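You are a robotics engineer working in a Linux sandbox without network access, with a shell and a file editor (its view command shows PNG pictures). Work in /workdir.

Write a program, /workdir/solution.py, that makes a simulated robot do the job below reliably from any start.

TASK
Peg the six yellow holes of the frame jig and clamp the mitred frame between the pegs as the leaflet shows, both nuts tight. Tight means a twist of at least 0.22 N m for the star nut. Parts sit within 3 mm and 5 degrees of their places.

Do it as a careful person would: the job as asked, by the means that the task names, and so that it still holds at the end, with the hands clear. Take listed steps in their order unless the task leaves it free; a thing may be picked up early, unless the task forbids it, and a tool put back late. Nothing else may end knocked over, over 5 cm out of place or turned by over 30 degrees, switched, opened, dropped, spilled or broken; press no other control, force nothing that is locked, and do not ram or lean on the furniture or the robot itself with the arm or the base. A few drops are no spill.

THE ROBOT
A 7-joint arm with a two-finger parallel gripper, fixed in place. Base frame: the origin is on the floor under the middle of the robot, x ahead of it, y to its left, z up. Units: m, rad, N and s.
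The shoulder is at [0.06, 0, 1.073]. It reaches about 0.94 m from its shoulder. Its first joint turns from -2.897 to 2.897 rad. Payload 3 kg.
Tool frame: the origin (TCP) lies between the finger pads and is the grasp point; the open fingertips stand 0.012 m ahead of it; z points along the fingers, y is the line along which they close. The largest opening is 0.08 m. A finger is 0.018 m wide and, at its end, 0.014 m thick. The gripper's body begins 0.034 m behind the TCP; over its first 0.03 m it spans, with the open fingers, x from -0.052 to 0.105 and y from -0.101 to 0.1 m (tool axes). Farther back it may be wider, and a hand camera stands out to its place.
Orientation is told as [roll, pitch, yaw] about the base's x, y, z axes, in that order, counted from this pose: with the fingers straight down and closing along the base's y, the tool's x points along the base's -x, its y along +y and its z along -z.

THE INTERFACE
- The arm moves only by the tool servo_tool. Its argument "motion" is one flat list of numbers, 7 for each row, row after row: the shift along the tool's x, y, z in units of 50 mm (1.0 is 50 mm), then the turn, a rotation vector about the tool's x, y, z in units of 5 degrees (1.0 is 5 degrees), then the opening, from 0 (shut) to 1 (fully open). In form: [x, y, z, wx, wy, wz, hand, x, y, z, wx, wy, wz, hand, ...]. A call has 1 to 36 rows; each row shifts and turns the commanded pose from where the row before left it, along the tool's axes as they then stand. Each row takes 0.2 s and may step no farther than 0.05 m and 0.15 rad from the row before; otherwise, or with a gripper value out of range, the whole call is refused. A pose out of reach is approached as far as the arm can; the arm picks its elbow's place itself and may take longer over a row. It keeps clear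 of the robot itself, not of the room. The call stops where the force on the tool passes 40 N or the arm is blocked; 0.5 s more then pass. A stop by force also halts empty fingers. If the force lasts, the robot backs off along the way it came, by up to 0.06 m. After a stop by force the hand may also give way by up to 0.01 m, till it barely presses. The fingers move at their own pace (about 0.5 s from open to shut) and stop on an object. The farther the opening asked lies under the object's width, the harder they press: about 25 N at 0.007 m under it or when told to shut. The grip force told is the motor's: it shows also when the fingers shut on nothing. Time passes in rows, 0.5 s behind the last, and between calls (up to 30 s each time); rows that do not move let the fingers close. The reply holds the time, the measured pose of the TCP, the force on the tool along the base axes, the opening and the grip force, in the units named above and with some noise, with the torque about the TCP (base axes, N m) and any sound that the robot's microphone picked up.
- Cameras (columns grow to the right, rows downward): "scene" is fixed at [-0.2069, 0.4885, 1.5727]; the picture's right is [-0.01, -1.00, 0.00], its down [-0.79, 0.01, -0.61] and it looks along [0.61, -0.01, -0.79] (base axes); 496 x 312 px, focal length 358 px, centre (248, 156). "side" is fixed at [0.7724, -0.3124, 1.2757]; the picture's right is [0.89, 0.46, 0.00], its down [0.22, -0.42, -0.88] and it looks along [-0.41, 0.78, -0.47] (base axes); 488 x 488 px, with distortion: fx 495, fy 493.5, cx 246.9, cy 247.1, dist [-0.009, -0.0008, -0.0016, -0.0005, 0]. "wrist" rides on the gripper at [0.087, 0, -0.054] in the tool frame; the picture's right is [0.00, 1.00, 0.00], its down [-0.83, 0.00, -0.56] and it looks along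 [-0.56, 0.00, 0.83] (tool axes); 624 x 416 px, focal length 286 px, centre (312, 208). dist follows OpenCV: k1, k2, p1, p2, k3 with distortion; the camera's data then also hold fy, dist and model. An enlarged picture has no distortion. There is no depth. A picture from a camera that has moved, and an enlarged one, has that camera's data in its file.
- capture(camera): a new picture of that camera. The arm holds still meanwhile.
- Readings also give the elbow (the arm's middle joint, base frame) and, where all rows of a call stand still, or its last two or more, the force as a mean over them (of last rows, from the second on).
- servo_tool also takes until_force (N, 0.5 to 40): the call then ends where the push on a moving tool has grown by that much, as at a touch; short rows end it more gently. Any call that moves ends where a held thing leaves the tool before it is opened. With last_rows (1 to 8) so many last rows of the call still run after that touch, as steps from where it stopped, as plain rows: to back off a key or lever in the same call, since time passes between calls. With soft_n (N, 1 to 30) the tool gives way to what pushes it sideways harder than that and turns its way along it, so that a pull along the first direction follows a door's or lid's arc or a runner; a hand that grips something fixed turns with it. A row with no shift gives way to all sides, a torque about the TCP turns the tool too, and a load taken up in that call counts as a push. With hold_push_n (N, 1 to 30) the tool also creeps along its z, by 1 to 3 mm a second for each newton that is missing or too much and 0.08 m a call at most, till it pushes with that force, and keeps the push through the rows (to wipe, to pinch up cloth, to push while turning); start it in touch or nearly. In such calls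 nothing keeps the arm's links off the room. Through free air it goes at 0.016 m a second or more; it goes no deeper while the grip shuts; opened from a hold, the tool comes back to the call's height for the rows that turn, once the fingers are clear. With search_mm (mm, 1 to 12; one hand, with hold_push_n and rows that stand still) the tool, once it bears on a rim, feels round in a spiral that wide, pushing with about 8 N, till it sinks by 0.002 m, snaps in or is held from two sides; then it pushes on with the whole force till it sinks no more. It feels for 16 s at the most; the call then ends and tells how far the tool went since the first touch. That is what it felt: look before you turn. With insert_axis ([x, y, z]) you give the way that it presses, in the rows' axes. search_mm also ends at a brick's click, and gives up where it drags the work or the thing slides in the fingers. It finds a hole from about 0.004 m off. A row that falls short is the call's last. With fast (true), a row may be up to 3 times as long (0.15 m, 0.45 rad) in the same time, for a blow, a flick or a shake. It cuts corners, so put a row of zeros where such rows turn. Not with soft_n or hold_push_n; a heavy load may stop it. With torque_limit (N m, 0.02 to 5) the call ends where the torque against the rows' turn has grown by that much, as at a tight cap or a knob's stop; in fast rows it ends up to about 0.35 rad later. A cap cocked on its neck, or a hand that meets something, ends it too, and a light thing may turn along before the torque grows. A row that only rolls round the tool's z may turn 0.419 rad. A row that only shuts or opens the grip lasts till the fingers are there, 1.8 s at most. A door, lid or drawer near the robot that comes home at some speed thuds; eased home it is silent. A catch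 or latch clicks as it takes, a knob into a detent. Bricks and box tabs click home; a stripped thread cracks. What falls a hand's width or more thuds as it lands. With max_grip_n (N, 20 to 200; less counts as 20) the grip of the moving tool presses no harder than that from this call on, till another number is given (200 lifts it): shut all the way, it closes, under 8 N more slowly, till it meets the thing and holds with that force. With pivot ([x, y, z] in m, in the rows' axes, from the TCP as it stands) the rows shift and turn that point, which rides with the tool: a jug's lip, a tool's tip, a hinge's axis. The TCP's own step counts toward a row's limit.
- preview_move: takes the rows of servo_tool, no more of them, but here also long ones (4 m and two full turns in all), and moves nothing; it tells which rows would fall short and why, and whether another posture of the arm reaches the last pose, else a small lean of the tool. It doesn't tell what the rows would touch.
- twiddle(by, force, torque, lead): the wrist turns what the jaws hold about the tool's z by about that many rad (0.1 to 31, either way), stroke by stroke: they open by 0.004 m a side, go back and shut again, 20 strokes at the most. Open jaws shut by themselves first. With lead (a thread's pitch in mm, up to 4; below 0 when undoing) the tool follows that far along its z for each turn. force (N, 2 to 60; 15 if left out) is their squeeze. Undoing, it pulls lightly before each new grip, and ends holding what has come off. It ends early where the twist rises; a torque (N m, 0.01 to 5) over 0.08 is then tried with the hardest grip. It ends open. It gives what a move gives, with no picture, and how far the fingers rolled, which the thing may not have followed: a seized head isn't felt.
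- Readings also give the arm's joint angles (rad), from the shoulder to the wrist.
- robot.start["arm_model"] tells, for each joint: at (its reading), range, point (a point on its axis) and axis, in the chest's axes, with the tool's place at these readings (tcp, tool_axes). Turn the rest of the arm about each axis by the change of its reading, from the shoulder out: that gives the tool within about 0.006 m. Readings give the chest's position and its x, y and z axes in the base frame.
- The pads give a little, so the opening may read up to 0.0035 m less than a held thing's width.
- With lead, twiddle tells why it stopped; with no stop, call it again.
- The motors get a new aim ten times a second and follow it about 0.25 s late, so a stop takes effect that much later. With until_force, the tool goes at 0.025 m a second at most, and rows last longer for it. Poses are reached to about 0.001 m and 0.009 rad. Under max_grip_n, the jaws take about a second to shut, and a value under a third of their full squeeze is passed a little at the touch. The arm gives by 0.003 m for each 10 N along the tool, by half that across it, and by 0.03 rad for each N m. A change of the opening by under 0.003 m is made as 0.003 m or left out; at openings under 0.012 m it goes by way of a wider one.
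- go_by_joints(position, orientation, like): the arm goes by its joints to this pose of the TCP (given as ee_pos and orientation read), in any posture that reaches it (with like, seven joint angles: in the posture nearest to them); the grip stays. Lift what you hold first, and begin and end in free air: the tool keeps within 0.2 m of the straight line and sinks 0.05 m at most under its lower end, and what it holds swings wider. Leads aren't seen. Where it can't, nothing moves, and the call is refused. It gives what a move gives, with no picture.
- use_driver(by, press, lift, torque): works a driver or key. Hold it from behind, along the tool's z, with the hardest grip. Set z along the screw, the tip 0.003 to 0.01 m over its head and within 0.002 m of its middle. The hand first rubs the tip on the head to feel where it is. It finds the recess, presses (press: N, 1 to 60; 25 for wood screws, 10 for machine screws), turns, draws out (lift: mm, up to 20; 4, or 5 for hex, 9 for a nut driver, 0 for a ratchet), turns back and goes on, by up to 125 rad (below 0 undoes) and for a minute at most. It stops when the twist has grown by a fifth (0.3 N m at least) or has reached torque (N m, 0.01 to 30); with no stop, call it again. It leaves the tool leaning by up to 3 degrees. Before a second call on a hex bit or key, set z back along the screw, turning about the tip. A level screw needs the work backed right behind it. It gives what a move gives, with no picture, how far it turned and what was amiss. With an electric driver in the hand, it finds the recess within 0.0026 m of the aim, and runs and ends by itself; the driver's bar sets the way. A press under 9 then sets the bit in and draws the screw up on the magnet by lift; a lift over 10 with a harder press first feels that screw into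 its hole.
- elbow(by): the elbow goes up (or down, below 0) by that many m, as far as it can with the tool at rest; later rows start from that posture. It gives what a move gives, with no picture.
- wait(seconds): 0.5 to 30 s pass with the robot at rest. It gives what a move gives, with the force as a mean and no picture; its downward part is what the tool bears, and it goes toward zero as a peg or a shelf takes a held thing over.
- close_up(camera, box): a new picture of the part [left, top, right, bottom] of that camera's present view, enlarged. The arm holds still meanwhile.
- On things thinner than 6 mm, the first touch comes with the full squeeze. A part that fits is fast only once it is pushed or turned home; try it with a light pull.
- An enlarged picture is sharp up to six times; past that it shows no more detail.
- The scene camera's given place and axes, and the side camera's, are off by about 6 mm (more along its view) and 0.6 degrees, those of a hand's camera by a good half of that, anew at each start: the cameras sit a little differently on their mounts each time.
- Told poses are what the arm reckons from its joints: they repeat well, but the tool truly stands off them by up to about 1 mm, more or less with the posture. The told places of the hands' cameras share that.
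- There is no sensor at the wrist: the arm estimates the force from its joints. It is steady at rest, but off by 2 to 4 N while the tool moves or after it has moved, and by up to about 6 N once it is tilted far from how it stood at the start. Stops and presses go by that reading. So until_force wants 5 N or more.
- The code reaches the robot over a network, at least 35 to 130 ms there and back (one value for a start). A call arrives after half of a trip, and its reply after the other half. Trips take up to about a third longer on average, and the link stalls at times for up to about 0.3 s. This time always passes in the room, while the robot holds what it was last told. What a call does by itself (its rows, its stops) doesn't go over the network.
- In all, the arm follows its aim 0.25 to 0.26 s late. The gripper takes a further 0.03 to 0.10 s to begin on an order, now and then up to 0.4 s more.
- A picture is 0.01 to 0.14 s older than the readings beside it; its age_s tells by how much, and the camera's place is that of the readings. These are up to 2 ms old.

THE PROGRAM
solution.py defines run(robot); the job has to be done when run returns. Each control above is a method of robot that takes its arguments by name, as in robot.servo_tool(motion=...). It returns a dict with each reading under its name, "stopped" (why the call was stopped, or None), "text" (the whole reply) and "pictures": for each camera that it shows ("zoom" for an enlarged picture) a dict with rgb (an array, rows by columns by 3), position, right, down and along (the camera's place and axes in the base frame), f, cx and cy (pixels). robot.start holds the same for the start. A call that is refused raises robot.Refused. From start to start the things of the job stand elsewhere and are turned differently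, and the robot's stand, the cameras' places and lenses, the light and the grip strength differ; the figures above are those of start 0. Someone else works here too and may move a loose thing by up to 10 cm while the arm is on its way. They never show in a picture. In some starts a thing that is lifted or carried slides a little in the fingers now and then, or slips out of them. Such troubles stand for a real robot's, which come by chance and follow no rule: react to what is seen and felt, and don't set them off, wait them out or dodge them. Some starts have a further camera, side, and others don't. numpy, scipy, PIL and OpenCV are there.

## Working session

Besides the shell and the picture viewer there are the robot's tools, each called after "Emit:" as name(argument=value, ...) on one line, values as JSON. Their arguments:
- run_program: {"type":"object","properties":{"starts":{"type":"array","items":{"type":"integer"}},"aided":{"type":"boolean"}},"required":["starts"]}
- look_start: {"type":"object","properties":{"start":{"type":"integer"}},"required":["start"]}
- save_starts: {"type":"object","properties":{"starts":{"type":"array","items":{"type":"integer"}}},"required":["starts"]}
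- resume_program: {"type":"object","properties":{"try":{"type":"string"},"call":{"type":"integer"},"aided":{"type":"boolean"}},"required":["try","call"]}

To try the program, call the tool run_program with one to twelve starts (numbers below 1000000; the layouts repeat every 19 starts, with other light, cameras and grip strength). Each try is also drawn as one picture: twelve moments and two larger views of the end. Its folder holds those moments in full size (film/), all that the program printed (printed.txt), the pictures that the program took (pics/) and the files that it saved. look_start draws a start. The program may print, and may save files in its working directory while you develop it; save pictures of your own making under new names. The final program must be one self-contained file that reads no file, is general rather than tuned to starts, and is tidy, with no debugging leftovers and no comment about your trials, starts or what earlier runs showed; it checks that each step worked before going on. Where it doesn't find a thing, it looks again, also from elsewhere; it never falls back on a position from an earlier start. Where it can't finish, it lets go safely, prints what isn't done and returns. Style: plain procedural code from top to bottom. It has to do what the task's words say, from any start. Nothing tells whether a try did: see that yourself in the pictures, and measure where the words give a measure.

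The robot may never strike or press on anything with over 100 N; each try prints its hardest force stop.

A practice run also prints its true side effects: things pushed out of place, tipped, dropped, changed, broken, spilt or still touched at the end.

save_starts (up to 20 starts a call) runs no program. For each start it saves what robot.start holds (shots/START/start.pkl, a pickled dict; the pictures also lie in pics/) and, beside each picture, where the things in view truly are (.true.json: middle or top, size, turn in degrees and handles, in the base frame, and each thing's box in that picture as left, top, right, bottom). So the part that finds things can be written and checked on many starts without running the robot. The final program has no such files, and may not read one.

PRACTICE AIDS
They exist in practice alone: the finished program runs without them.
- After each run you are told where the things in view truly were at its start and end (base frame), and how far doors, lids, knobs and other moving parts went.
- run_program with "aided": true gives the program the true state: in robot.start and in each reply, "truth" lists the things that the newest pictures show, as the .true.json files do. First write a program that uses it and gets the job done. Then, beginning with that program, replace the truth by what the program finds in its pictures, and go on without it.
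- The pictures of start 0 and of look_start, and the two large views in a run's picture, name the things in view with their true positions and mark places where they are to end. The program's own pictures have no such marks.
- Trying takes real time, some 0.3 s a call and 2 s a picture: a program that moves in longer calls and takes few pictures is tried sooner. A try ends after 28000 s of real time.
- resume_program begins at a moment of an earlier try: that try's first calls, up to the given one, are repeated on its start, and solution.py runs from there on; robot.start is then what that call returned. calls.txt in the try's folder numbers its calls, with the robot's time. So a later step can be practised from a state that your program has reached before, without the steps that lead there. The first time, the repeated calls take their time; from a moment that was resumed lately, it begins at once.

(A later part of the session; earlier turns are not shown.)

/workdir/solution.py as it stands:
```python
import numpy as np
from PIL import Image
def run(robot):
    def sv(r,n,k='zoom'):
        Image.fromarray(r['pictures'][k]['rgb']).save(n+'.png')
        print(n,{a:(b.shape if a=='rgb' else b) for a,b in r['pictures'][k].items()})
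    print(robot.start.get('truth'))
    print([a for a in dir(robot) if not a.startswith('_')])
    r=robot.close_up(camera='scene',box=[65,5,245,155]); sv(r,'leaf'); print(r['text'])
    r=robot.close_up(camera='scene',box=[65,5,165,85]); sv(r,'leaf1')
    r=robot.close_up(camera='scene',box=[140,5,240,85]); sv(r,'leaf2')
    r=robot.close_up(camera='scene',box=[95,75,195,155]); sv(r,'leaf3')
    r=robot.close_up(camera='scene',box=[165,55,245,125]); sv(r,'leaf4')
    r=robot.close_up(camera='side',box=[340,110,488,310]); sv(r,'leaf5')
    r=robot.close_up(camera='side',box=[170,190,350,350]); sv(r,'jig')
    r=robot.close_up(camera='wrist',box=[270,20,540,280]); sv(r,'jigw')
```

```bash
cd /workdir; ls -R runs | head -60; cat runs/002_start0/calls.txt; cat shots/2/pics/000_scene.true.json; cd runs/002_start0; python3 -c "
from PIL import Image
import numpy as np
L=lambda n:np.array(Image.open(n+'.png').convert('RGB'))
Image.fromarray(np.vstack([np.hstack([L('leaf1'),L('leaf2')]),np.hstack([L('leaf3'),L('leaf4')])])).resize((1984,1248),Image.LANCZOS).save('/workdir/v.png')
Image.fromarray(np.hstack([L('leaf5'),L('jig')])).resize((1952,976),Image.LANCZOS).save('/workdir/v2.png')"
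```

```text
runs:
002_start0

runs/002_start0:
calls.txt
film
film.png
jig.png
jigw.png
leaf.png
leaf1.png
leaf2.png
leaf3.png
leaf4.png
leaf5.png
pics
printed.txt
solution.py

runs/002_start0/film:
00_0s.png
01_0s.png
02_0s.png
03_0s.png
04_0s.png
05_0s.png
06_2s.png
07_2s.png
08_2s.png
09_2s.png
10_2s.png
11_2s.png

runs/002_start0/pics:
000_scene.json
000_scene.png
000_side.json
000_side.png
000_wrist.json
000_wrist.png
001_zoom.json
001_zoom.png
002_zoom.json
002_zoom.png
003_zoom.json
003_zoom.png
004_zoom.json
004_zoom.png
005_zoom.json
005_zoom.png
006_zoom.json
006_zoom.png
007_zoom.json
007_zoom.png
008_zoom.json
008_zoom.png
1 0.1 s close_up
2 0.3 s close_up
3 0.5 s close_up
4 0.7 s close_up
5 0.9 s close_up
6 1.1 s close_up
7 1.3 s close_up
8 1.5 s close_up
{"time_s": 0.0, "things": [{"name": "locating peg", "centre": [0.262, 0.523, 0.772], "size": [0.025, 0.025, 0.052], "yaw": -45.0, "tilt": 0, "foot_top_z": [0.746, 0.798], "box": [263, 202, 274, 216]}, {"name": "locating peg", "centre": [0.296, 0.557, 0.772], "size": [0.025, 0.025, 0.052], "yaw": -45.0, "tilt": 0, "foot_top_z": [0.746, 0.798], "box": [244, 196, 255, 210]}, {"name": "locating peg", "centre": [0.33, 0.591, 0.772], "size": [0.025, 0.025, 0.052], "yaw": -45.0, "tilt": 0, "foot_top_z": [0.746, 0.798], "box": [226, 191, 236, 205]}, {"name": "locating peg", "centre": [0.363, 0.625, 0.772], "size": [0.025, 0.025, 0.052], "yaw": -45.0, "tilt": 0, "foot_top_z": [0.746, 0.798], "box": [208, 186, 219, 200]}, {"name": "locating peg", "centre": [0.397, 0.659, 0.772], "size": [0.025, 0.025, 0.052], "yaw": -45.0, "tilt": 0, "foot_top_z": [0.746, 0.798], "box": [190, 181, 201, 195]}, {"name": "locating peg", "centre": [0.431, 0.693, 0.772], "size": [0.025, 0.025, 0.052], "yaw": -45.0, "tilt": 0, "foot_top_z":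 [0.746, 0.798], "box": [172, 176, 184, 190]}, {"name": "long mitred tube", "centre": [0.355, 0.688, 0.75], "size": [0.174, 0.02, 0.02], "yaw": 46.0, "tilt": 0, "foot_top_z": [0.74, 0.76], "box": [162, 197, 227, 223]}, {"name": "long mitred tube", "centre": [0.298, 0.714, 0.75], "size": [0.174, 0.02, 0.02], "yaw": 30.0, "tilt": 0, "foot_top_z": [0.74, 0.76], "box": [166, 213, 224, 254]}, {"name": "short mitred tube", "centre": [0.372, 0.358, 0.75], "size": [0.124, 0.02, 0.02], "yaw": 160.0, "tilt": 0, "foot_top_z": [0.74, 0.76], "box": [293, 135, 308, 176]}, {"name": "short mitred tube", "centre": [0.202, 0.612, 0.75], "size": [0.124, 0.02, 0.02], "yaw": 107.0, "tilt": 0, "foot_top_z": [0.74, 0.76], "box": [226, 229, 263, 267]}, {"name": "clamp bridge", "centre": [0.69, 0.478, 0.748], "size": [0.022, 0.116, 0.016], "yaw": -42.0, "tilt": 0, "foot_top_z": [0.74, 0.756], "box": [194, 84, 232, 97]}, {"name": "clamp bridge", "centre": [0.648, 0.566, 0.748], "size": [0.022, 0.116, 0.016], "yaw": 35.0, "tilt": 0, "foot_top_z": [0.74, 0.756], "box": [178, 96, 206, 129]}, {"name": "star nut", "centre": [0.596, 0.331, 0.751], "size": [0.034, 0.034, 0.022], "yaw": -62.0, "tilt": 0, "foot_top_z": [0.74, 0.762], "box": [264, 89, 275, 100]}, {"name": "star nut", "centre": [0.664, 0.252, 0.751], "size": [0.034, 0.034, 0.022], "yaw": -58.0, "tilt": 0, "foot_top_z": [0.74, 0.762], "box": [276, 65, 286, 76]}, {"name": "left fixture clamp lever", "centre": [0.782, 0.06, 0.892], "handles": [[0.779, 0.052, 0.892]], "moves": "turns", "axis": [0.0, 0.0, 1.0], "pivot": [0.797, 0.095, 0.892], "now": 98.0, "shut_open": [0.0, 98.0]}, {"name": "pointed upright", "centre": [0.695, 0.186, 0.752], "size": [0.025, 0.025, 0.185], "yaw": -45.0, "tilt": 90, "foot_top_z": [0.74, 0.765], "box": [265, 49, 323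, 69]}]}
```

View /workdir/v.png

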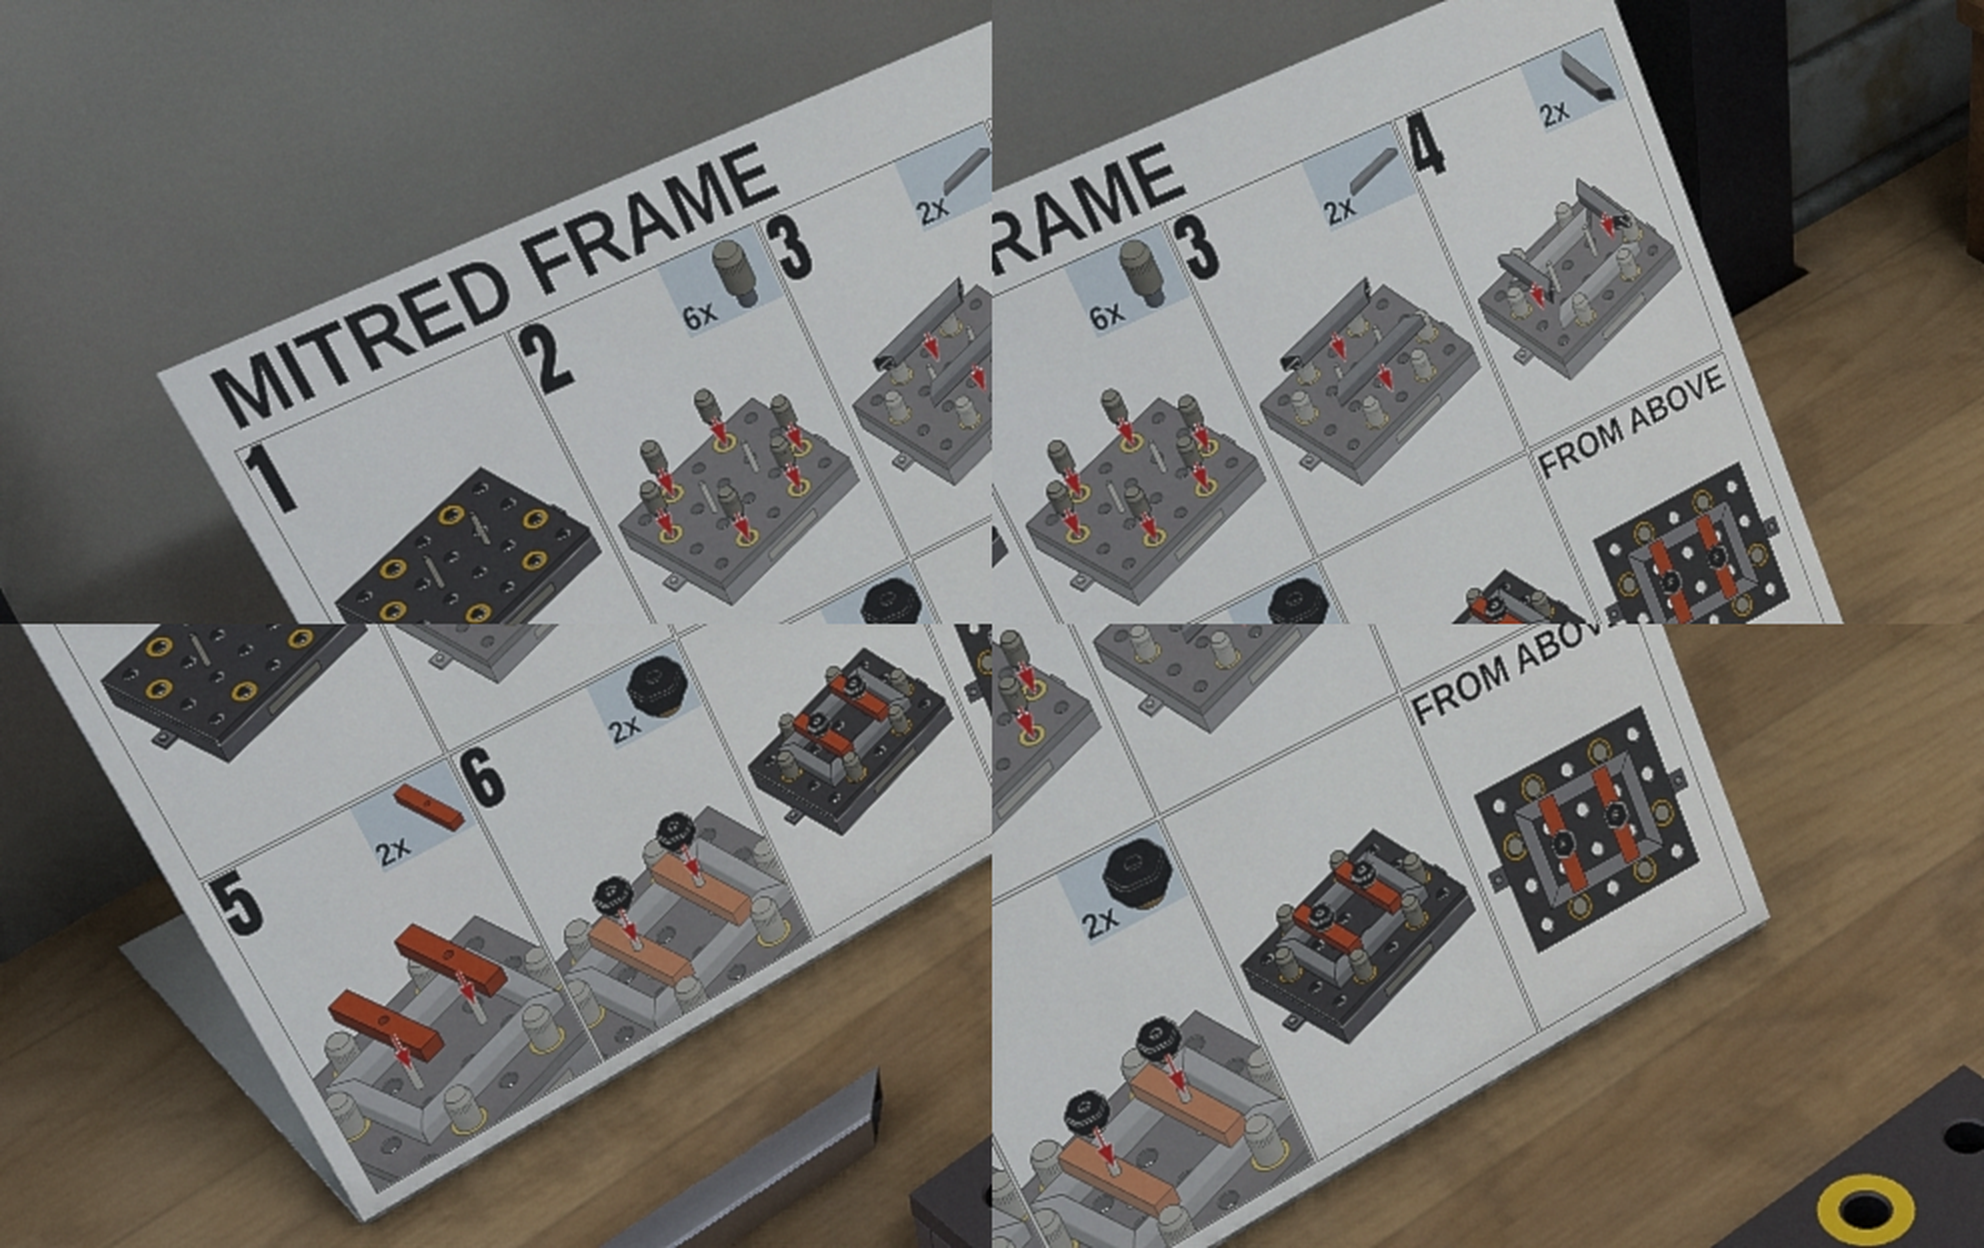

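View /workdir/v2.png

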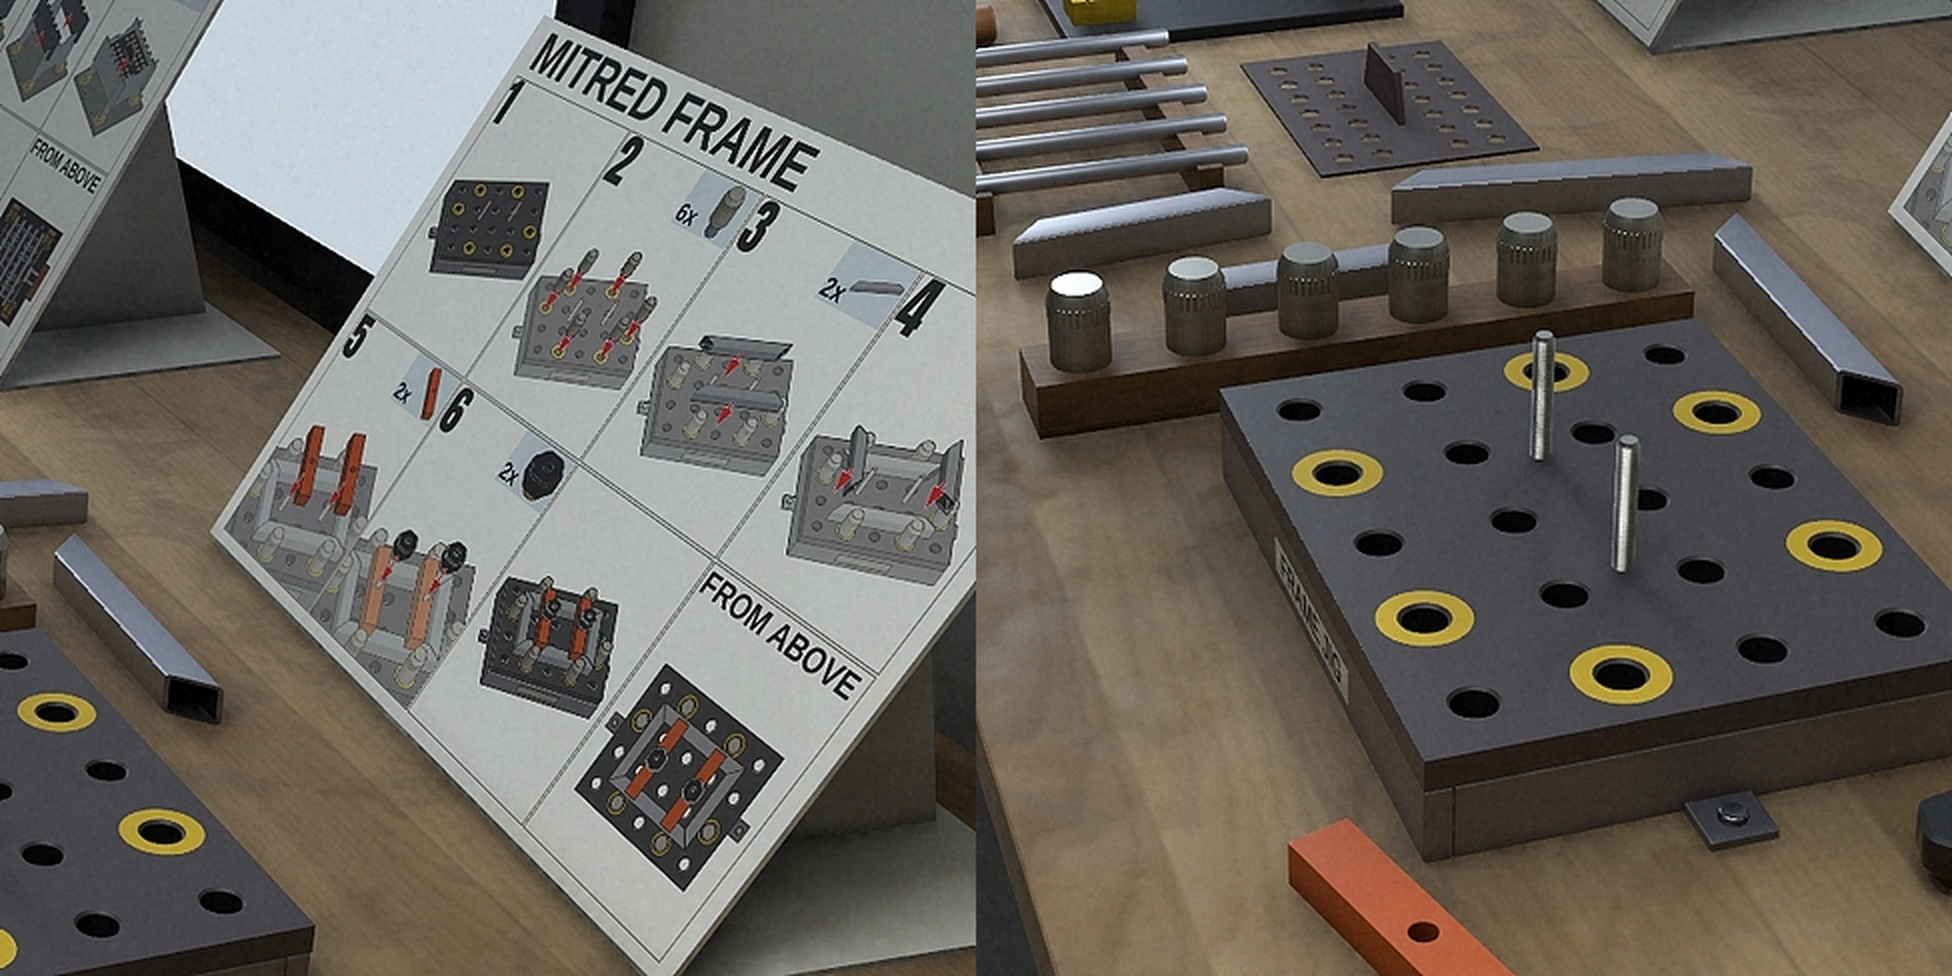

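View /workdir/runs/002_start0/film.png

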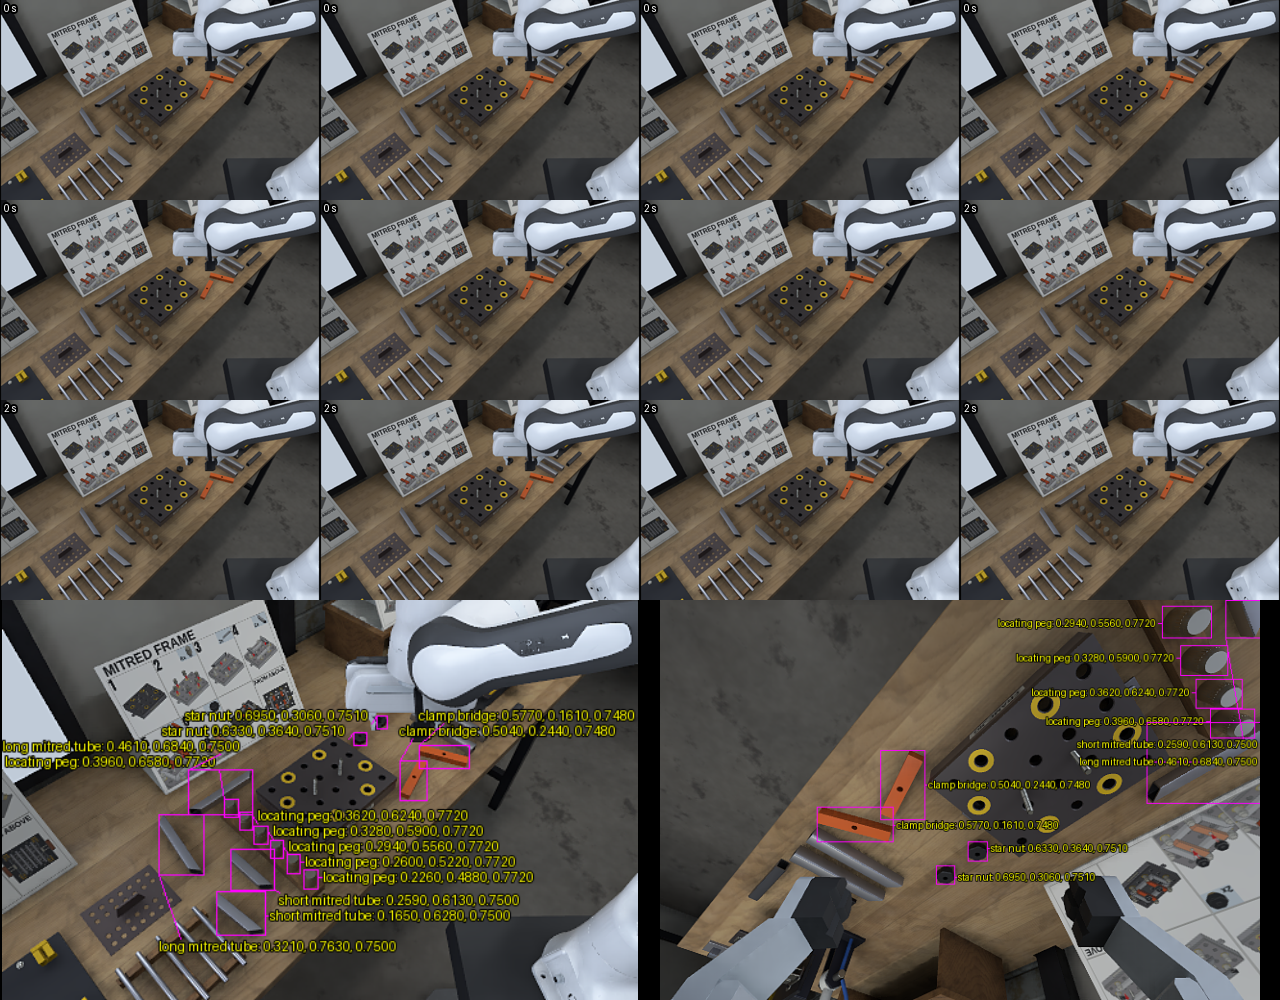

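```bash
cd /workdir; cat > tr.py <<'E'
import json,numpy as np
NAMES=('locating peg','long mitred tube','short mitred tube','clamp bridge','star nut')
def truth(i,all=False):
    out={}
    for c in ['scene','wrist','side']:
        try: T=json.load(open(f'shots/{i}/pics/000_{c}.true.json'))['things']
        except Exception: continue
        for t in T:
            if all or t['name'] in NAMES: out[(t['name'],tuple(t['centre']))]=t
    return list(out.values())
if __name__=='__main__':
  oth={}
  for i in range(19):
    T=truth(i)
    P=np.array([t['centre'] for t in T if 'peg' in t['name']]);yaw=[t['yaw'] for t in T if 'peg' in t['name']][0]
    c=P.mean(0); a=np.radians(yaw); R=np.array([[np.cos(a),np.sin(a)],[-np.sin(a),np.cos(a)]])
    print(i,len(T),'rack',c.round(3),yaw,'robot',(R@(np.array([0.06,0])-c[:2])).round(3),end=' ')
    print(' '.join(f"{t['name'][:2]}{tuple((R@(np.array(t['centre'])-c)[:2]*1000).round().astype(int).tolist())}@{(t['yaw']-yaw+180)%360-180:.0f}".replace(', ',',') for t in T if 'peg' not in t['name']), len({(t['name'],tuple(t['size']),t['tilt']) for t in T}))
    for t in truth(i,True):
        if t['name'] not in NAMES: oth.setdefault(t['name'],set()).add((tuple((R@(np.array(t['centre'])-c)[:2]*100).round().astype(int).tolist()),t['centre'][2],str(t.get('size'))))
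  for k,v in oth.items(): print(k,list(v)[:4])
E
python3 tr.py
```

```text
0 14 rack [0.311 0.573 0.772] -45.0 robot [ 0.228 -0.583] lo(28,185)@178 lo(-127,141)@81 sh(-65,-8)@91 sh(-142,-64)@96 cl(369,-96)@-74 cl(479,-103)@24 st(375,80)@11 st(460,83)@-29 5
1 14 rack [0.347 0.467 0.772] -45.0 robot [ 0.128 -0.533] lo(-58,82)@91 lo(-126,70)@-106 sh(-66,-97)@97 sh(-132,-121)@-82 cl(186,212)@-125 cl(295,-146)@75 st(359,-51)@-116 st(437,130)@35 5
2 14 rack [0.347 0.608 0.772] -45.0 robot [ 0.227 -0.633] lo(-51,63)@91 lo(-109,41)@75 sh(195,-159)@-155 sh(-105,-99)@152 cl(335,151)@3 cl(243,183)@80 st(372,-19)@-17 st(476,-27)@-13 5
3 14 rack [0.347 0.537 0.772] -45.0 robot [ 0.177 -0.582] lo(-59,94)@93 lo(-159,10)@-89 sh(122,-136)@23 sh(-83,-85)@59 cl(276,202)@-90 cl(321,-122)@90 st(387,23)@11 st(394,176)@91 5
4 14 rack [0.311 0.502 0.772] -45.0 robot [ 0.177 -0.532] lo(151,206)@-180 lo(-112,52)@-77 sh(118,-138)@-36 sh(-100,-78)@-175 cl(444,-58)@59 cl(353,-91)@1 st(298,162)@92 st(395,82)@28 5
5 14 rack [0.382 0.573 0.772] -45.0 robot [ 0.177 -0.633] lo(-64,175)@90 lo(-117,132)@101 sh(-54,-115)@94 sh(-117,-104)@79 cl(313,-140)@95 cl(412,165)@-7 st(385,25)@3 st(489,52)@74 5
6 14 rack [0.276 0.537 0.772] -45.0 robot [ 0.227 -0.533] lo(-61,100)@88 lo(-120,122)@87 sh(147,-142)@6 sh(-123,-88)@104 cl(505,143)@-78 cl(284,-134)@124 st(397,42)@9 st(481,23)@13 5
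7 14 rack [0.311 0.502 0.772] -45.0 robot [ 0.177 -0.532] lo(-63,210)@166 lo(143,181)@-36 sh(-66,-106)@99 sh(128,-151)@-6 cl(409,-61)@57 cl(279,-144)@37 st(397,128)@-28 st(474,124)@-14 5
8 14 rack [0.311 0.502 0.772] -45.0 robot [ 0.177 -0.532] lo(-67,76)@94 lo(-129,88)@77 sh(-81,-116)@96 sh(-137,-81)@-90 cl(487,-101)@-15 cl(389,-54)@50 st(398,66)@22 st(491,102)@-1 5
9 14 rack [0.575 0.235 0.772] -90.0 robot [ 0.235 -0.515] lo(-60,140)@-78 lo(-134,72)@92 sh(-72,-88)@77 sh(129,-119)@-25 cl(290,-142)@70 cl(418,-29)@-78 st(351,115)@-158 st(426,85)@-21 5
10 14 rack [0.24  0.643 0.772] -45.0 robot [ 0.327 -0.582] lo(-66,190)@94 lo(-142,87)@99 sh(-64,-68)@96 sh(-136,-107)@74 cl(437,-46)@65 cl(347,136)@-95 st(379,76)@-37 st(443,25)@5 5
11 14 rack [0.311 0.573 0.772] -45.0 robot [ 0.228 -0.583] lo(168,173)@-7 lo(-100,148)@114 sh(104,-163)@-163 sh(-109,-127)@-137 cl(455,158)@-134 cl(272,-121)@-83 st(339,171)@8 st(370,47)@16 5
12 14 rack [0.276 0.608 0.772] -45.0 robot [ 0.277 -0.583] lo(-120,116)@-58 lo(40,175)@-7 sh(-105,-93)@91 sh(-154,-102)@88 cl(430,-24)@82 cl(272,-168)@-109 st(362,132)@-5 st(433,66)@-163 5
13 14 rack [0.276 0.537 0.772] -45.0 robot [ 0.227 -0.533] lo(-65,161)@87 lo(-136,162)@87 sh(-93,-36)@109 sh(-153,-103)@87 cl(436,-33)@-102 cl(390,176)@-107 st(392,64)@-27 st(476,43)@6 5
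14 14 rack [0.525 0.085 0.772] -90.0 robot [ 0.085 -0.465] lo(-47,111)@90 lo(-98,72)@86 sh(88,-122)@-36 sh(-93,-80)@2 cl(423,-71)@80 cl(373,160)@108 st(387,-12)@9 st(435,78)@-22 5
15 14 rack [0.24  0.502 0.772] -45.0 robot [ 0.227 -0.482] lo(-49,53)@93 lo(-148,67)@-81 sh(146,-108)@11 sh(-48,230)@-158 cl(356,-140)@90 cl(532,152)@-92 st(369,-38)@-94 st(418,51)@-126 5
16 14 rack [0.24  0.573 0.772] -45.0 robot [ 0.278 -0.533] lo(-48,89)@93 lo(-144,130)@-88 sh(-58,-104)@93 sh(-125,-38)@-109 cl(227,-140)@-72 cl(410,-108)@-51 st(415,46)@-1 st(428,157)@-79 5
17 14 rack [0.347 0.537 0.772] -45.0 robot [ 0.177 -0.582] lo(326,178)@137 lo(-76,75)@-77 sh(148,211)@169 sh(-120,-122)@91 cl(100,-133)@143 cl(399,-74)@-119 st(398,6)@-141 st(437,95)@-17 5
18 14 rack [0.625 0.235 0.772] -90.0 robot [ 0.235 -0.565] lo(-46,105)@91 lo(-104,106)@79 sh(-66,-181)@-174 sh(-74,-61)@91 cl(174,-113)@69 cl(447,-48)@35 st(409,67)@163 st(495,85)@98 5
left fixture clamp lever [((70, -8), 0.892, 'None')]
pointed upright [((54, -5), 0.752, '[0.025, 0.025, 0.185]'), ((55, -5), 0.752, '[0.025, 0.025, 0.185]')]
grill rod [((-23, -8), 0.76, '[0.15, 0.01, 0.01]'), ((-23, -7), 0.76, '[0.15, 0.01, 0.01]'), ((-19, -7), 0.76, '[0.15, 0.01, 0.01]'), ((-19, -8), 0.76, '[0.15, 0.01, 0.01]')]
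```

Emit:
look_start(start=9)

```text
t: 0.0
ee_pos: [0.4371, 0.2098, 1.0475]
orientation: [0.0, 0.0, 0.0]
contact_force: [0.0, 0.0, 0.0]
ft_torque: [0.0, 0.0, 0.0]
opening: 0.0799
grip_force: 0.0
joint angles: [0.48, -0.321, 0.026, 2.48, 0.01, 0.984, 0.499]
elbow: [0.04, -0.008, 1.399]
chest position: [0.0, -0.0001, 1.0729]
chest axes: [[1.0, 0.0004, 0.0], [-0.0004, 1.0, 0.0], [0.0, 0.0, 1.0]]
pictures: runs/003_start9/pics/000_scene.png, runs/003_start9/pics/000_wrist.png, runs/003_start9/pics/000_side.png
```

```bash
cd /workdir; mkdir -p dev; cat > dev/base.py <<'E'
import math
import pickle
import numpy as np
import cv2
from scipy.spatial.transform import Rotation

DOWN = np.diag([-1.0, 1.0, -1.0])
S = {}

def rot(v): return Rotation.from_rotvec(v).as_matrix()
def tool(yaw, pitch=0.0, roll=0.0):
    return rot([0,0,yaw]) @ rot([0,pitch,0]) @ rot([roll,0,0]) @ DOWN
def note(r):
    S['r']=r
    S['p']=np.array(r['ee_pos'],float)
    S['R']=Rotation.from_euler('xyz',r['orientation']).as_matrix()@DOWN
    return r
def rows_to(p0,R0,p,R,hand,step=0.045,turn=0.14):
    w=Rotation.from_matrix(R0.T@R).as_rotvec()
    n=max(1,int(math.ceil(max(np.linalg.norm(p-p0)/step,np.linalg.norm(w)/turn))))
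    out=[];Rk=R0
    for k in range(n):
        out.append(list(Rk.T@(p-p0)/n/0.05)+list(np.degrees(w/n)/5)+[hand])
        Rk=Rk@rot(w/n)
    return out
def go(p,R,hand=None,step=0.045,still=0,**kw):
    if hand is not None: S['hand']=hand
    rows=rows_to(S['p'],S['R'],np.array(p,float),R,S['hand'],step)+[[0]*6+[S['hand']]]*still
    for k in range(0,len(rows),36):
        r=note(S['robot'].servo_tool(motion=[float(x) for row in rows[k:k+36] for x in row],**kw))
        if r['stopped']: break
    return r
def show(tag,p=None,R=None):
    r=S['r']
    e='' if p is None else f" err {np.round((S['p']-p)*1000,1)} {np.round(np.degrees(Rotation.from_matrix(S['R']@R.T).as_rotvec()),2)}"
    print(tag,'t',r['t'],r['ee_pos'],r['orientation'],'F',r['contact_force'],'T',r['ft_torque'],'o',r['opening'],r['grip_force'],'q',r['joint angles'],r['stopped'],e)
def snap(name,cam='wrist',box=None):
    r=S['robot'].capture(camera=cam) if box is None else S['robot'].close_up(camera=cam,box=box)
    pic=r['pictures'][cam if box is None else 'zoom']
    pickle.dump(dict(pic=pic,p=S['p'],R=S['R'],r={k:v for k,v in r.items() if k!='pictures'}),open(name+'.pkl','wb'))
    cv2.imwrite(name+'.png',pic['rgb'][...,::-1])
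    return pic
def begin(robot):
    S['robot']=robot; note(robot.start); S['hand']=1.0
E
cat > dev/e1.py <<'E'
def run(robot):
    begin(robot)
    T=robot.start['truth']
    P=np.array([t['centre'] for t in T if 'peg' in t['name']]);a=np.radians([t['yaw'] for t in T if 'peg' in t['name']][0])
    c=P.mean(0);c[2]=0
    Rr=rot([0,0,a]); W=lambda x,y,z:c+Rr@np.array([x,y,z])
    yaw=a+np.pi/2
    CAM=np.array([0.087,0,-0.054])
    def look(name,tgt,dist,yaw,pitch):
        R=tool(yaw,pitch); al=R@np.array([-0.56,0,0.83]); al/=np.linalg.norm(al)
        p=tgt-al*dist-R@CAM
        r=go(p,R); show(name,p,R); 
        if name=='a': print(r['text'],list(r.keys()),list(r['pictures']) if 'pictures' in r else None)
        r=note(robot.wait(seconds=1)); show(name,p,R)
        pic=snap(name); print(pic['position'],S['R'].T@(pic['position']-S['p']),S['R'].T@pic['along'],S['R'].T@pic['right'])
    look('a',W(0.17,0.03,0.77),0.40,yaw,0.6)
    look('b',W(0.17,0.03,0.77),0.28,yaw,0.6)
    snap('bz',box=[170,100,460,316])
    look('c',W(0.17,0.03,0.77),0.28,yaw,0.0)
    snap('s1','side',[100,0,330,230])
    snap('s2','scene')
    look('d',W(0.17,0.03,0.77),0.28,yaw+np.pi/2,0.0)
    snap('s3','side',[100,60,400,360])
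    look('e',W(0.17,0.03,0.77),0.28,yaw-np.pi/2,0.0)
    snap('s4','side',[100,60,400,360])
    look('f',W(-0.08,0.03,0.75),0.35,yaw,0.4)
    look('g',W(0.41,0.03,0.75),0.35,yaw,0.4)
    look('h',W(0.375,0.08,0.75),0.17,yaw,0.0)
    snap('hz',box=[260,170,364,246])
    look('i',W(0.369,-0.096,0.75),0.17,yaw,0.0)
    snap('s5','side',[100,160,420,480])
E
cat dev/base.py dev/e1.py > solution.py
```

```text
(no output)
```

Emit:
run_program(starts=[0], aided=true)

```text
start 0: the program ran to its end; ended at 34 s after 34 calls; force stops 0; side effects: none; picture: runs/004_start0/film.png
truly, at the start (base frame, m): locating peg middle [0.226, 0.488, 0.772], turned -45.0 degrees; locating peg middle [0.26, 0.522, 0.772], turned -45.0 degrees; locating peg middle [0.294, 0.556, 0.772], turned -45.0 degrees; locating peg middle [0.328, 0.59, 0.772], turned -45.0 degrees; locating peg middle [0.362, 0.624, 0.772], turned -45.0 degrees; locating peg middle [0.396, 0.658, 0.772], turned -45.0 degrees; long mitred tube middle [0.461, 0.684, 0.75], turned 133.0 degrees; long mitred tube middle [0.321, 0.763, 0.75], turned 36.0 degrees; short mitred tube middle [0.259, 0.613, 0.75], turned 46.0 degrees; short mitred tube middle [0.165, 0.628, 0.75], turned 51.0 degrees; clamp bridge middle [0.504, 0.244, 0.748], turned -119.0 degrees; clamp bridge middle [0.577, 0.161, 0.748], turned -21.0 degrees; star nut middle [0.633, 0.364, 0.751], turned -34.0 degrees; star nut middle [0.695, 0.306, 0.751], turned -74.0 degrees
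truly, at the end (base frame, m): locating peg middle [0.226, 0.488, 0.772], turned -45.0 degrees; locating peg middle [0.26, 0.522, 0.772], turned -45.0 degrees; locating peg middle [0.294, 0.556, 0.772], turned -45.0 degrees; locating peg middle [0.328, 0.59, 0.772], turned -45.0 degrees; locating peg middle [0.362, 0.624, 0.772], turned -45.0 degrees; locating peg middle [0.396, 0.658, 0.772], turned -45.0 degrees; long mitred tube middle [0.461, 0.684, 0.75], turned 133.0 degrees; long mitred tube middle [0.321, 0.763, 0.75], turned 36.0 degrees; short mitred tube middle [0.259, 0.613, 0.75], turned 46.0 degrees; short mitred tube middle [0.165, 0.628, 0.75], turned 51.0 degrees; clamp bridge middle [0.504, 0.244, 0.748], turned -119.0 degrees; clamp bridge middle [0.577, 0.161, 0.748], turned -21.0 degrees; star nut middle [0.633, 0.364, 0.751], turned -34.0 degrees; star nut middle [0.695, 0.306, 0.751], turned -74.0 degrees; leaflet middle [0.672, 0.722, 0.873], turned -49.0 degrees; grill rod middle [0.124, 0.654, 0.76], turned 45.0 degrees
056e-01] [1.62538774e-04 1.00001109e+00 2.99969124e-04]
f t 23.9 [0.4093, 0.5182, 0.9488] [-0.005, 0.0, -0.951] F [0.1, 0.4, 0.5] T [-0.3, -0.01, -0.02] o 0.08 0.2 q [-0.11, 1.56, 1.738, 1.794, -1.518, 1.735, -3.643] None  err [ 139.5 -126.8  -61. ] [ -2.47 -25.91 -97.95]
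f t 25.5 [0.4093, 0.5182, 0.9488] [-0.005, 0.0, -0.951] F [0.1, 0.4, 0.6] T [-0.31, -0.03, -0.02] o 0.08 0.0 q [-0.11, 1.56, 1.738, 1.794, -1.518, 1.735, -3.643] None  err [ 139.5 -126.8  -61. ] [ -2.47 -25.91 -97.95]
[0.3594 0.5886 1.0019] [ 8.62907556e-02  9.26287711e-06 -5.31007101e-02] [-5.62140730e-01 -2.01505966e-04  8.27111346e-01] [1.62538774e-04 1.00001109e+00 2.99969124e-04]
g t 26.4 [0.4093, 0.5182, 0.9488] [-0.005, 0.0, -0.951] F [0.1, 0.4, 0.5] T [-0.3, -0.02, -0.02] o 0.08 0.0 q [-0.11, 1.56, 1.738, 1.794, -1.518, 1.735, -3.643] None  err [-207.   219.7  -61. ] [ -2.47 -25.91 -97.95]
g t 28.0 [0.4093, 0.5182, 0.9488] [-0.005, 0.0, -0.951] F [0.1, 0.4, 0.4] T [-0.3, -0.02, -0.01] o 0.08 0.0 q [-0.11, 1.56, 1.738, 1.794, -1.518, 1.735, -3.643] None  err [-207.   219.7  -61. ] [ -2.47 -25.91 -97.95]
[0.3594 0.5886 1.0019] [ 8.62907556e-02  9.26287711e-06 -5.31007101e-02] [-5.62059330e-01 -1.43419754e-04  8.27111056e-01] [1.62538774e-04 1.00001109e+00 2.99969124e-04]
h t 29.0 [0.4093, 0.5182, 0.9488] [-0.005, 0.0, -0.951] F [0.1, 0.4, 0.4] T [-0.29, -0.03, -0.03] o 0.08 0.1 q [-0.11, 1.56, 1.738, 1.794, -1.518, 1.735, -3.643] None  err [-217.7  159.5  111.9] [-3.200e-01  3.000e-02 -9.949e+01]
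h t 30.6 [0.4093, 0.5182, 0.9488] [-0.005, 0.0, -0.951] F [0.1, 0.4, 0.4] T [-0.28, -0.01, 0.0] o 0.08 0.1 q [-0.11, 1.56, 1.738, 1.794, -1.518, 1.735, -3.643] None  err [-217.7  159.5  111.9] [-3.200e-01  3.000e-02 -9.949e+01]
[0.3594 0.5886 1.0019] [ 8.62907556e-02  9.26287711e-06 -5.31007101e-02] [-5.62059330e-01 -1.43419754e-04  8.27111056e-01] [1.62538774e-04 1.00001109e+00 2.99969124e-04]
i t 31.6 [0.4078, 0.5165, 0.9483] [-0.005, 0.002, -0.951] F [0.4, 0.4, -0.4] T [-0.22, 0.17, -0.04] o 0.08 0.1 q [-0.082, 1.721, 1.847, 1.805, -1.653, 1.873, -3.641] None  err [-90.5 278.  111.4] [ -0.31   0.16 -99.49]
i t 33.3 [0.4079, 0.5164, 0.9484] [-0.005, 0.0, -0.951] F [0.5, 0.6, -0.3] T [-0.19, 0.16, 0.05] o 0.08 0.0 q [-0.08, 1.719, 1.847, 1.803, -1.651, 1.873, -3.641] None  err [-90.4 277.9 111.5] [-3.200e-01  3.000e-02 -9.949e+01]
[0.3583 0.5869 1.0013] [ 0.08619789  0.00031255 -0.05290222] [-5.61885069e-01 -3.87115738e-04  8.27212276e-01] [-4.18720431e-04  9.99963857e-01  1.00202802e-04]
```

```bash
cd /workdir/runs/004_start0; cut -c1-330 printed.txt | head -50; python3 -c "
from PIL import Image
import numpy as np
L=lambda n:np.array(Image.open(n+'.png').convert('RGB'))
Image.fromarray(np.vstack([np.hstack([L('a'),L('b'),L('bz')]),np.hstack([L('c'),L('d'),L('e')])])).save('/workdir/v.png')
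Image.fromarray(np.hstack([L('s1'),L('s3'),L('s4'),L('s5')])).save('/workdir/v2.png')"
```

```text
a t 2.3 [0.4763, 0.4947, 1.0745] [-0.012, 0.564, 0.735] F [-2.0, -0.5, -1.1] T [-0.05, -0.16, 0.1] o 0.08 0.1 q [0.829, 0.925, 0.059, 0.604, 0.021, 2.173, 0.147] None  err [ -7.2 -10.3  -1.8] [ 1.01 -1.89 -2.51]
t: 2.3
ee_pos: [0.4763, 0.4947, 1.0745]
orientation: [-0.012, 0.564, 0.735]
contact_force: [-2.0, -0.5, -1.1]
ft_torque: [-0.05, -0.16, 0.1]
opening: 0.08
grip_force: 0.1
joint angles: [0.829, 0.925, 0.059, 0.604, 0.021, 2.173, 0.147]
elbow: [0.261, 0.226, 1.197]
out of reach, approached as far as the arm can: row 7 (row 7: the arm is stretched; short by 0.012 m and 0.052 rad)
joints allow a turn about the tool's z of: [1.92, -3.84]
chest position: [0.0001, 0.0001, 1.073]
chest axes: [[1.0, 0.0, 0.0], [0.0, 1.0, 0.0], [0.0, 0.0, 1.0]] ['stopped', 'text', 't', 'ee_pos', 'orientation', 'contact_force', 'ft_torque', 'opening', 'grip_force', 'joint angles', 'elbow', 'out of reach, approached as far as the arm can', "joints allow a turn about the tool's z of", 'chest position', 'chest axes', 'truth', 
a t 3.9 [0.4763, 0.4945, 1.0747] [-0.013, 0.564, 0.733] F [-1.8, -0.4, -1.1] T [-0.03, -0.12, 0.07] o 0.08 0.0 q [0.829, 0.925, 0.059, 0.604, 0.021, 2.175, 0.148] None  err [ -7.2 -10.5  -1.6] [ 0.97 -1.92 -2.59]
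[0.4429 0.465  1.1658] [ 0.08635847 -0.00026674 -0.05317109] [-5.61599282e-01 -8.00423872e-05  8.27388210e-01] [-2.73076342e-04  9.99964546e-01 -3.77331073e-05]
b t 5.4 [0.4831, 0.504, 0.9558] [-0.002, 0.602, 0.787] F [-1.7, 0.0, -0.9] T [-0.02, -0.13, 0.12] o 0.08 0.0 q [0.829, 0.993, 0.065, 0.792, -0.003, 1.958, 0.093] None  err [ 0.2 -0.5 -0.5] [-0.15  0.01  0.16]
b t 7.0 [0.4831, 0.5041, 0.9561] [-0.002, 0.601, 0.787] F [-1.7, 0.0, -0.5] T [-0.01, -0.13, 0.12] o 0.08 0.0 q [0.829, 0.991, 0.065, 0.794, -0.003, 1.957, 0.093] None  err [ 0.2 -0.4 -0.2] [-0.11 -0.03  0.16]
[0.4544 0.4747 1.0489] [ 0.08635997 -0.00053578 -0.05330628] [-5.62549471e-01  1.03574812e-04  8.26772642e-01] [1.06917951e-04 9.99995684e-01 1.32470179e-05]
c t 9.1 [0.4035, 0.4246, 0.9482] [0.0, 0.002, 0.78] F [0.6, 0.8, 0.1] T [-0.04, 0.26, 0.1] o 0.08 0.1 q [0.812, 0.159, 0.08, 2.21, -0.017, 0.777, 0.122] None  err [ 0.3 -0.2  0.1] [-0.08  0.08 -0.31]
c t 10.7 [0.4036, 0.4247, 0.9481] [0.0, 0.005, 0.78] F [0.5, 0.5, 0.1] T [-0.02, 0.27, 0.11] o 0.08 0.1 q [0.812, 0.161, 0.08, 2.206, -0.017, 0.78, 0.122] None  err [ 0.4 -0.1 -0. ] [-0.2   0.2  -0.31]
[0.3427 0.3638 1.0015] [ 0.08639027 -0.00046492 -0.05296871] [-5.62407534e-01  5.38730726e-04  8.26898310e-01] [ 7.31739510e-04  1.00000103e+00 -9.63425220e-05]
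d t 14.1 [0.5011, 0.4252, 0.9484] [-0.005, 0.0, 2.363] F [-0.1, -0.7, -0.7] T [-0.11, 0.02, -0.03] o 0.08 0.0 q [0.604, 0.333, 0.173, 1.958, -0.075, 0.85, -1.546] None  err [-0.5  0.4  0.3] [ 0.2  -0.2   0.39]
d t 15.7 [0.501, 0.4254, 0.9485] [-0.007, 0.003, 2.363] F [-0.2, 0.1, -0.5] T [-0.19, 0.07, 0.04] o 0.08 0.1 q [0.606, 0.332, 0.173, 1.962, -0.079, 0.846, -1.543] None  err [-0.6  0.6  0.4] [ 0.16 -0.4   0.39]
[0.5626 0.3641 1.0021] [ 8.70632633e-02  5.91081536e-06 -5.33403988e-02] [-5.62130717e-01 -2.11603613e-04  8.27039076e-01] [-4.62576334e-04  1.00003505e+00 -1.54446913e-06]
e t 21.2 [0.4099, 0.5181, 0.9495] [-0.004, 0.005, -0.951] F [0.1, -0.8, 0.1] T [-0.09, 0.06, -0.02] o 0.08 0.0 q [-0.113, 1.56, 1.74, 1.794, -1.517, 1.731, -3.644] None  err [ 6.7 -5.1  1.4] [ 0.07  0.36 -9.49]
e t 22.8 [0.4093, 0.5182, 0.9488] [-0.005, 0.0, -0.951] F [0.1, 0.4, 0.5] T [-0.32, -0.02, -0.02] o 0.08 0.0 q [-0.11, 1.56, 1.738, 1.794, -1.518, 1.735, -3.643] None  err [ 6.1 -5.   0.7] [-0.19  0.22 -9.49]
[0.3594 0.5886 1.0019] [ 8.62907556e-02  9.26287711e-06 -5.31007101e-02] [-5.62059330e-01 -1.43419754e-04  8.27111056e-01] [1.62538774e-04 1.00001109e+00 2.99969124e-04]
f t 23.9 [0.4093, 0.5182, 0.9488] [-0.005, 0.0, -0.951] F [0.1, 0.4, 0.5] T [-0.3, -0.01, -0.02] o 0.08 0.2 q [-0.11, 1.56, 1.738, 1.794, -1.518, 1.735, -3.643] None  err [ 139.5 -126.8  -61. ] [ -2.47 -25.91 -97.95]
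f t 25.5 [0.4093, 0.5182, 0.9488] [-0.005, 0.0, -0.951] F [0.1, 0.4, 0.6] T [-0.31, -0.03, -0.02] o 0.08 0.0 q [-0.11, 1.56, 1.738, 1.794, -1.518, 1.735, -3.643] None  err [ 139.5 -126.8  -61. ] [ -2.47 -25.91 -97.95]
[0.3594 0.5886 1.0019] [ 8.62907556e-02  9.26287711e-06 -5.31007101e-02] [-5.62140730e-01 -2.01505966e-04  8.27111346e-01] [1.62538774e-04 1.00001109e+00 2.99969124e-04]
g t 26.4 [0.4093, 0.5182, 0.9488] [-0.005, 0.0, -0.951] F [0.1, 0.4, 0.5] T [-0.3, -0.02, -0.02] o 0.08 0.0 q [-0.11, 1.56, 1.738, 1.794, -1.518, 1.735, -3.643] None  err [-207.   219.7  -61. ] [ -2.47 -25.91 -97.95]
g t 28.0 [0.4093, 0.5182, 0.9488] [-0.005, 0.0, -0.951] F [0.1, 0.4, 0.4] T [-0.3, -0.02, -0.01] o 0.08 0.0 q [-0.11, 1.56, 1.738, 1.794, -1.518, 1.735, -3.643] None  err [-207.   219.7  -61. ] [ -2.47 -25.91 -97.95]
[0.3594 0.5886 1.0019] [ 8.62907556e-02  9.26287711e-06 -5.31007101e-02] [-5.62059330e-01 -1.43419754e-04  8.27111056e-01] [1.62538774e-04 1.00001109e+00 2.99969124e-04]
h t 29.0 [0.4093, 0.5182, 0.9488] [-0.005, 0.0, -0.951] F [0.1, 0.4, 0.4] T [-0.29, -0.03, -0.03] o 0.08 0.1 q [-0.11, 1.56, 1.738, 1.794, -1.518, 1.735, -3.643] None  err [-217.7  159.5  111.9] [-3.200e-01  3.000e-02 -9.949e+01]
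h t 30.6 [0.4093, 0.5182, 0.9488] [-0.005, 0.0, -0.951] F [0.1, 0.4, 0.4] T [-0.28, -0.01, 0.0] o 0.08 0.1 q [-0.11, 1.56, 1.738, 1.794, -1.518, 1.735, -3.643] None  err [-217.7  159.5  111.9] [-3.200e-01  3.000e-02 -9.949e+01]
[0.3594 0.5886 1.0019] [ 8.62907556e-02  9.26287711e-06 -5.31007101e-02] [-5.62059330e-01 -1.43419754e-04  8.27111056e-01] [1.62538774e-04 1.00001109e+00 2.99969124e-04]
i t 31.6 [0.4078, 0.5165, 0.9483] [-0.005, 0.002, -0.951] F [0.4, 0.4, -0.4] T [-0.22, 0.17, -0.04] o 0.08 0.1 q [-0.082, 1.721, 1.847, 1.805, -1.653, 1.873, -3.641] None  err [-90.5 278.  111.4] [ -0.31   0.16 -99.49]
i t 33.3 [0.4079, 0.5164, 0.9484] [-0.005, 0.0, -0.951] F [0.5, 0.6, -0.3] T [-0.19, 0.16, 0.05] o 0.08 0.0 q [-0.08, 1.719, 1.847, 1.803, -1.651, 1.873, -3.641] None  err [-90.4 277.9 111.5] [-3.200e-01  3.000e-02 -9.949e+01]
[0.3583 0.5869 1.0013] [ 0.08619789  0.00031255 -0.05290222] [-5.61885069e-01 -3.87115738e-04  8.27212276e-01] [-4.18720431e-04  9.99963857e-01  1.00202802e-04]
```

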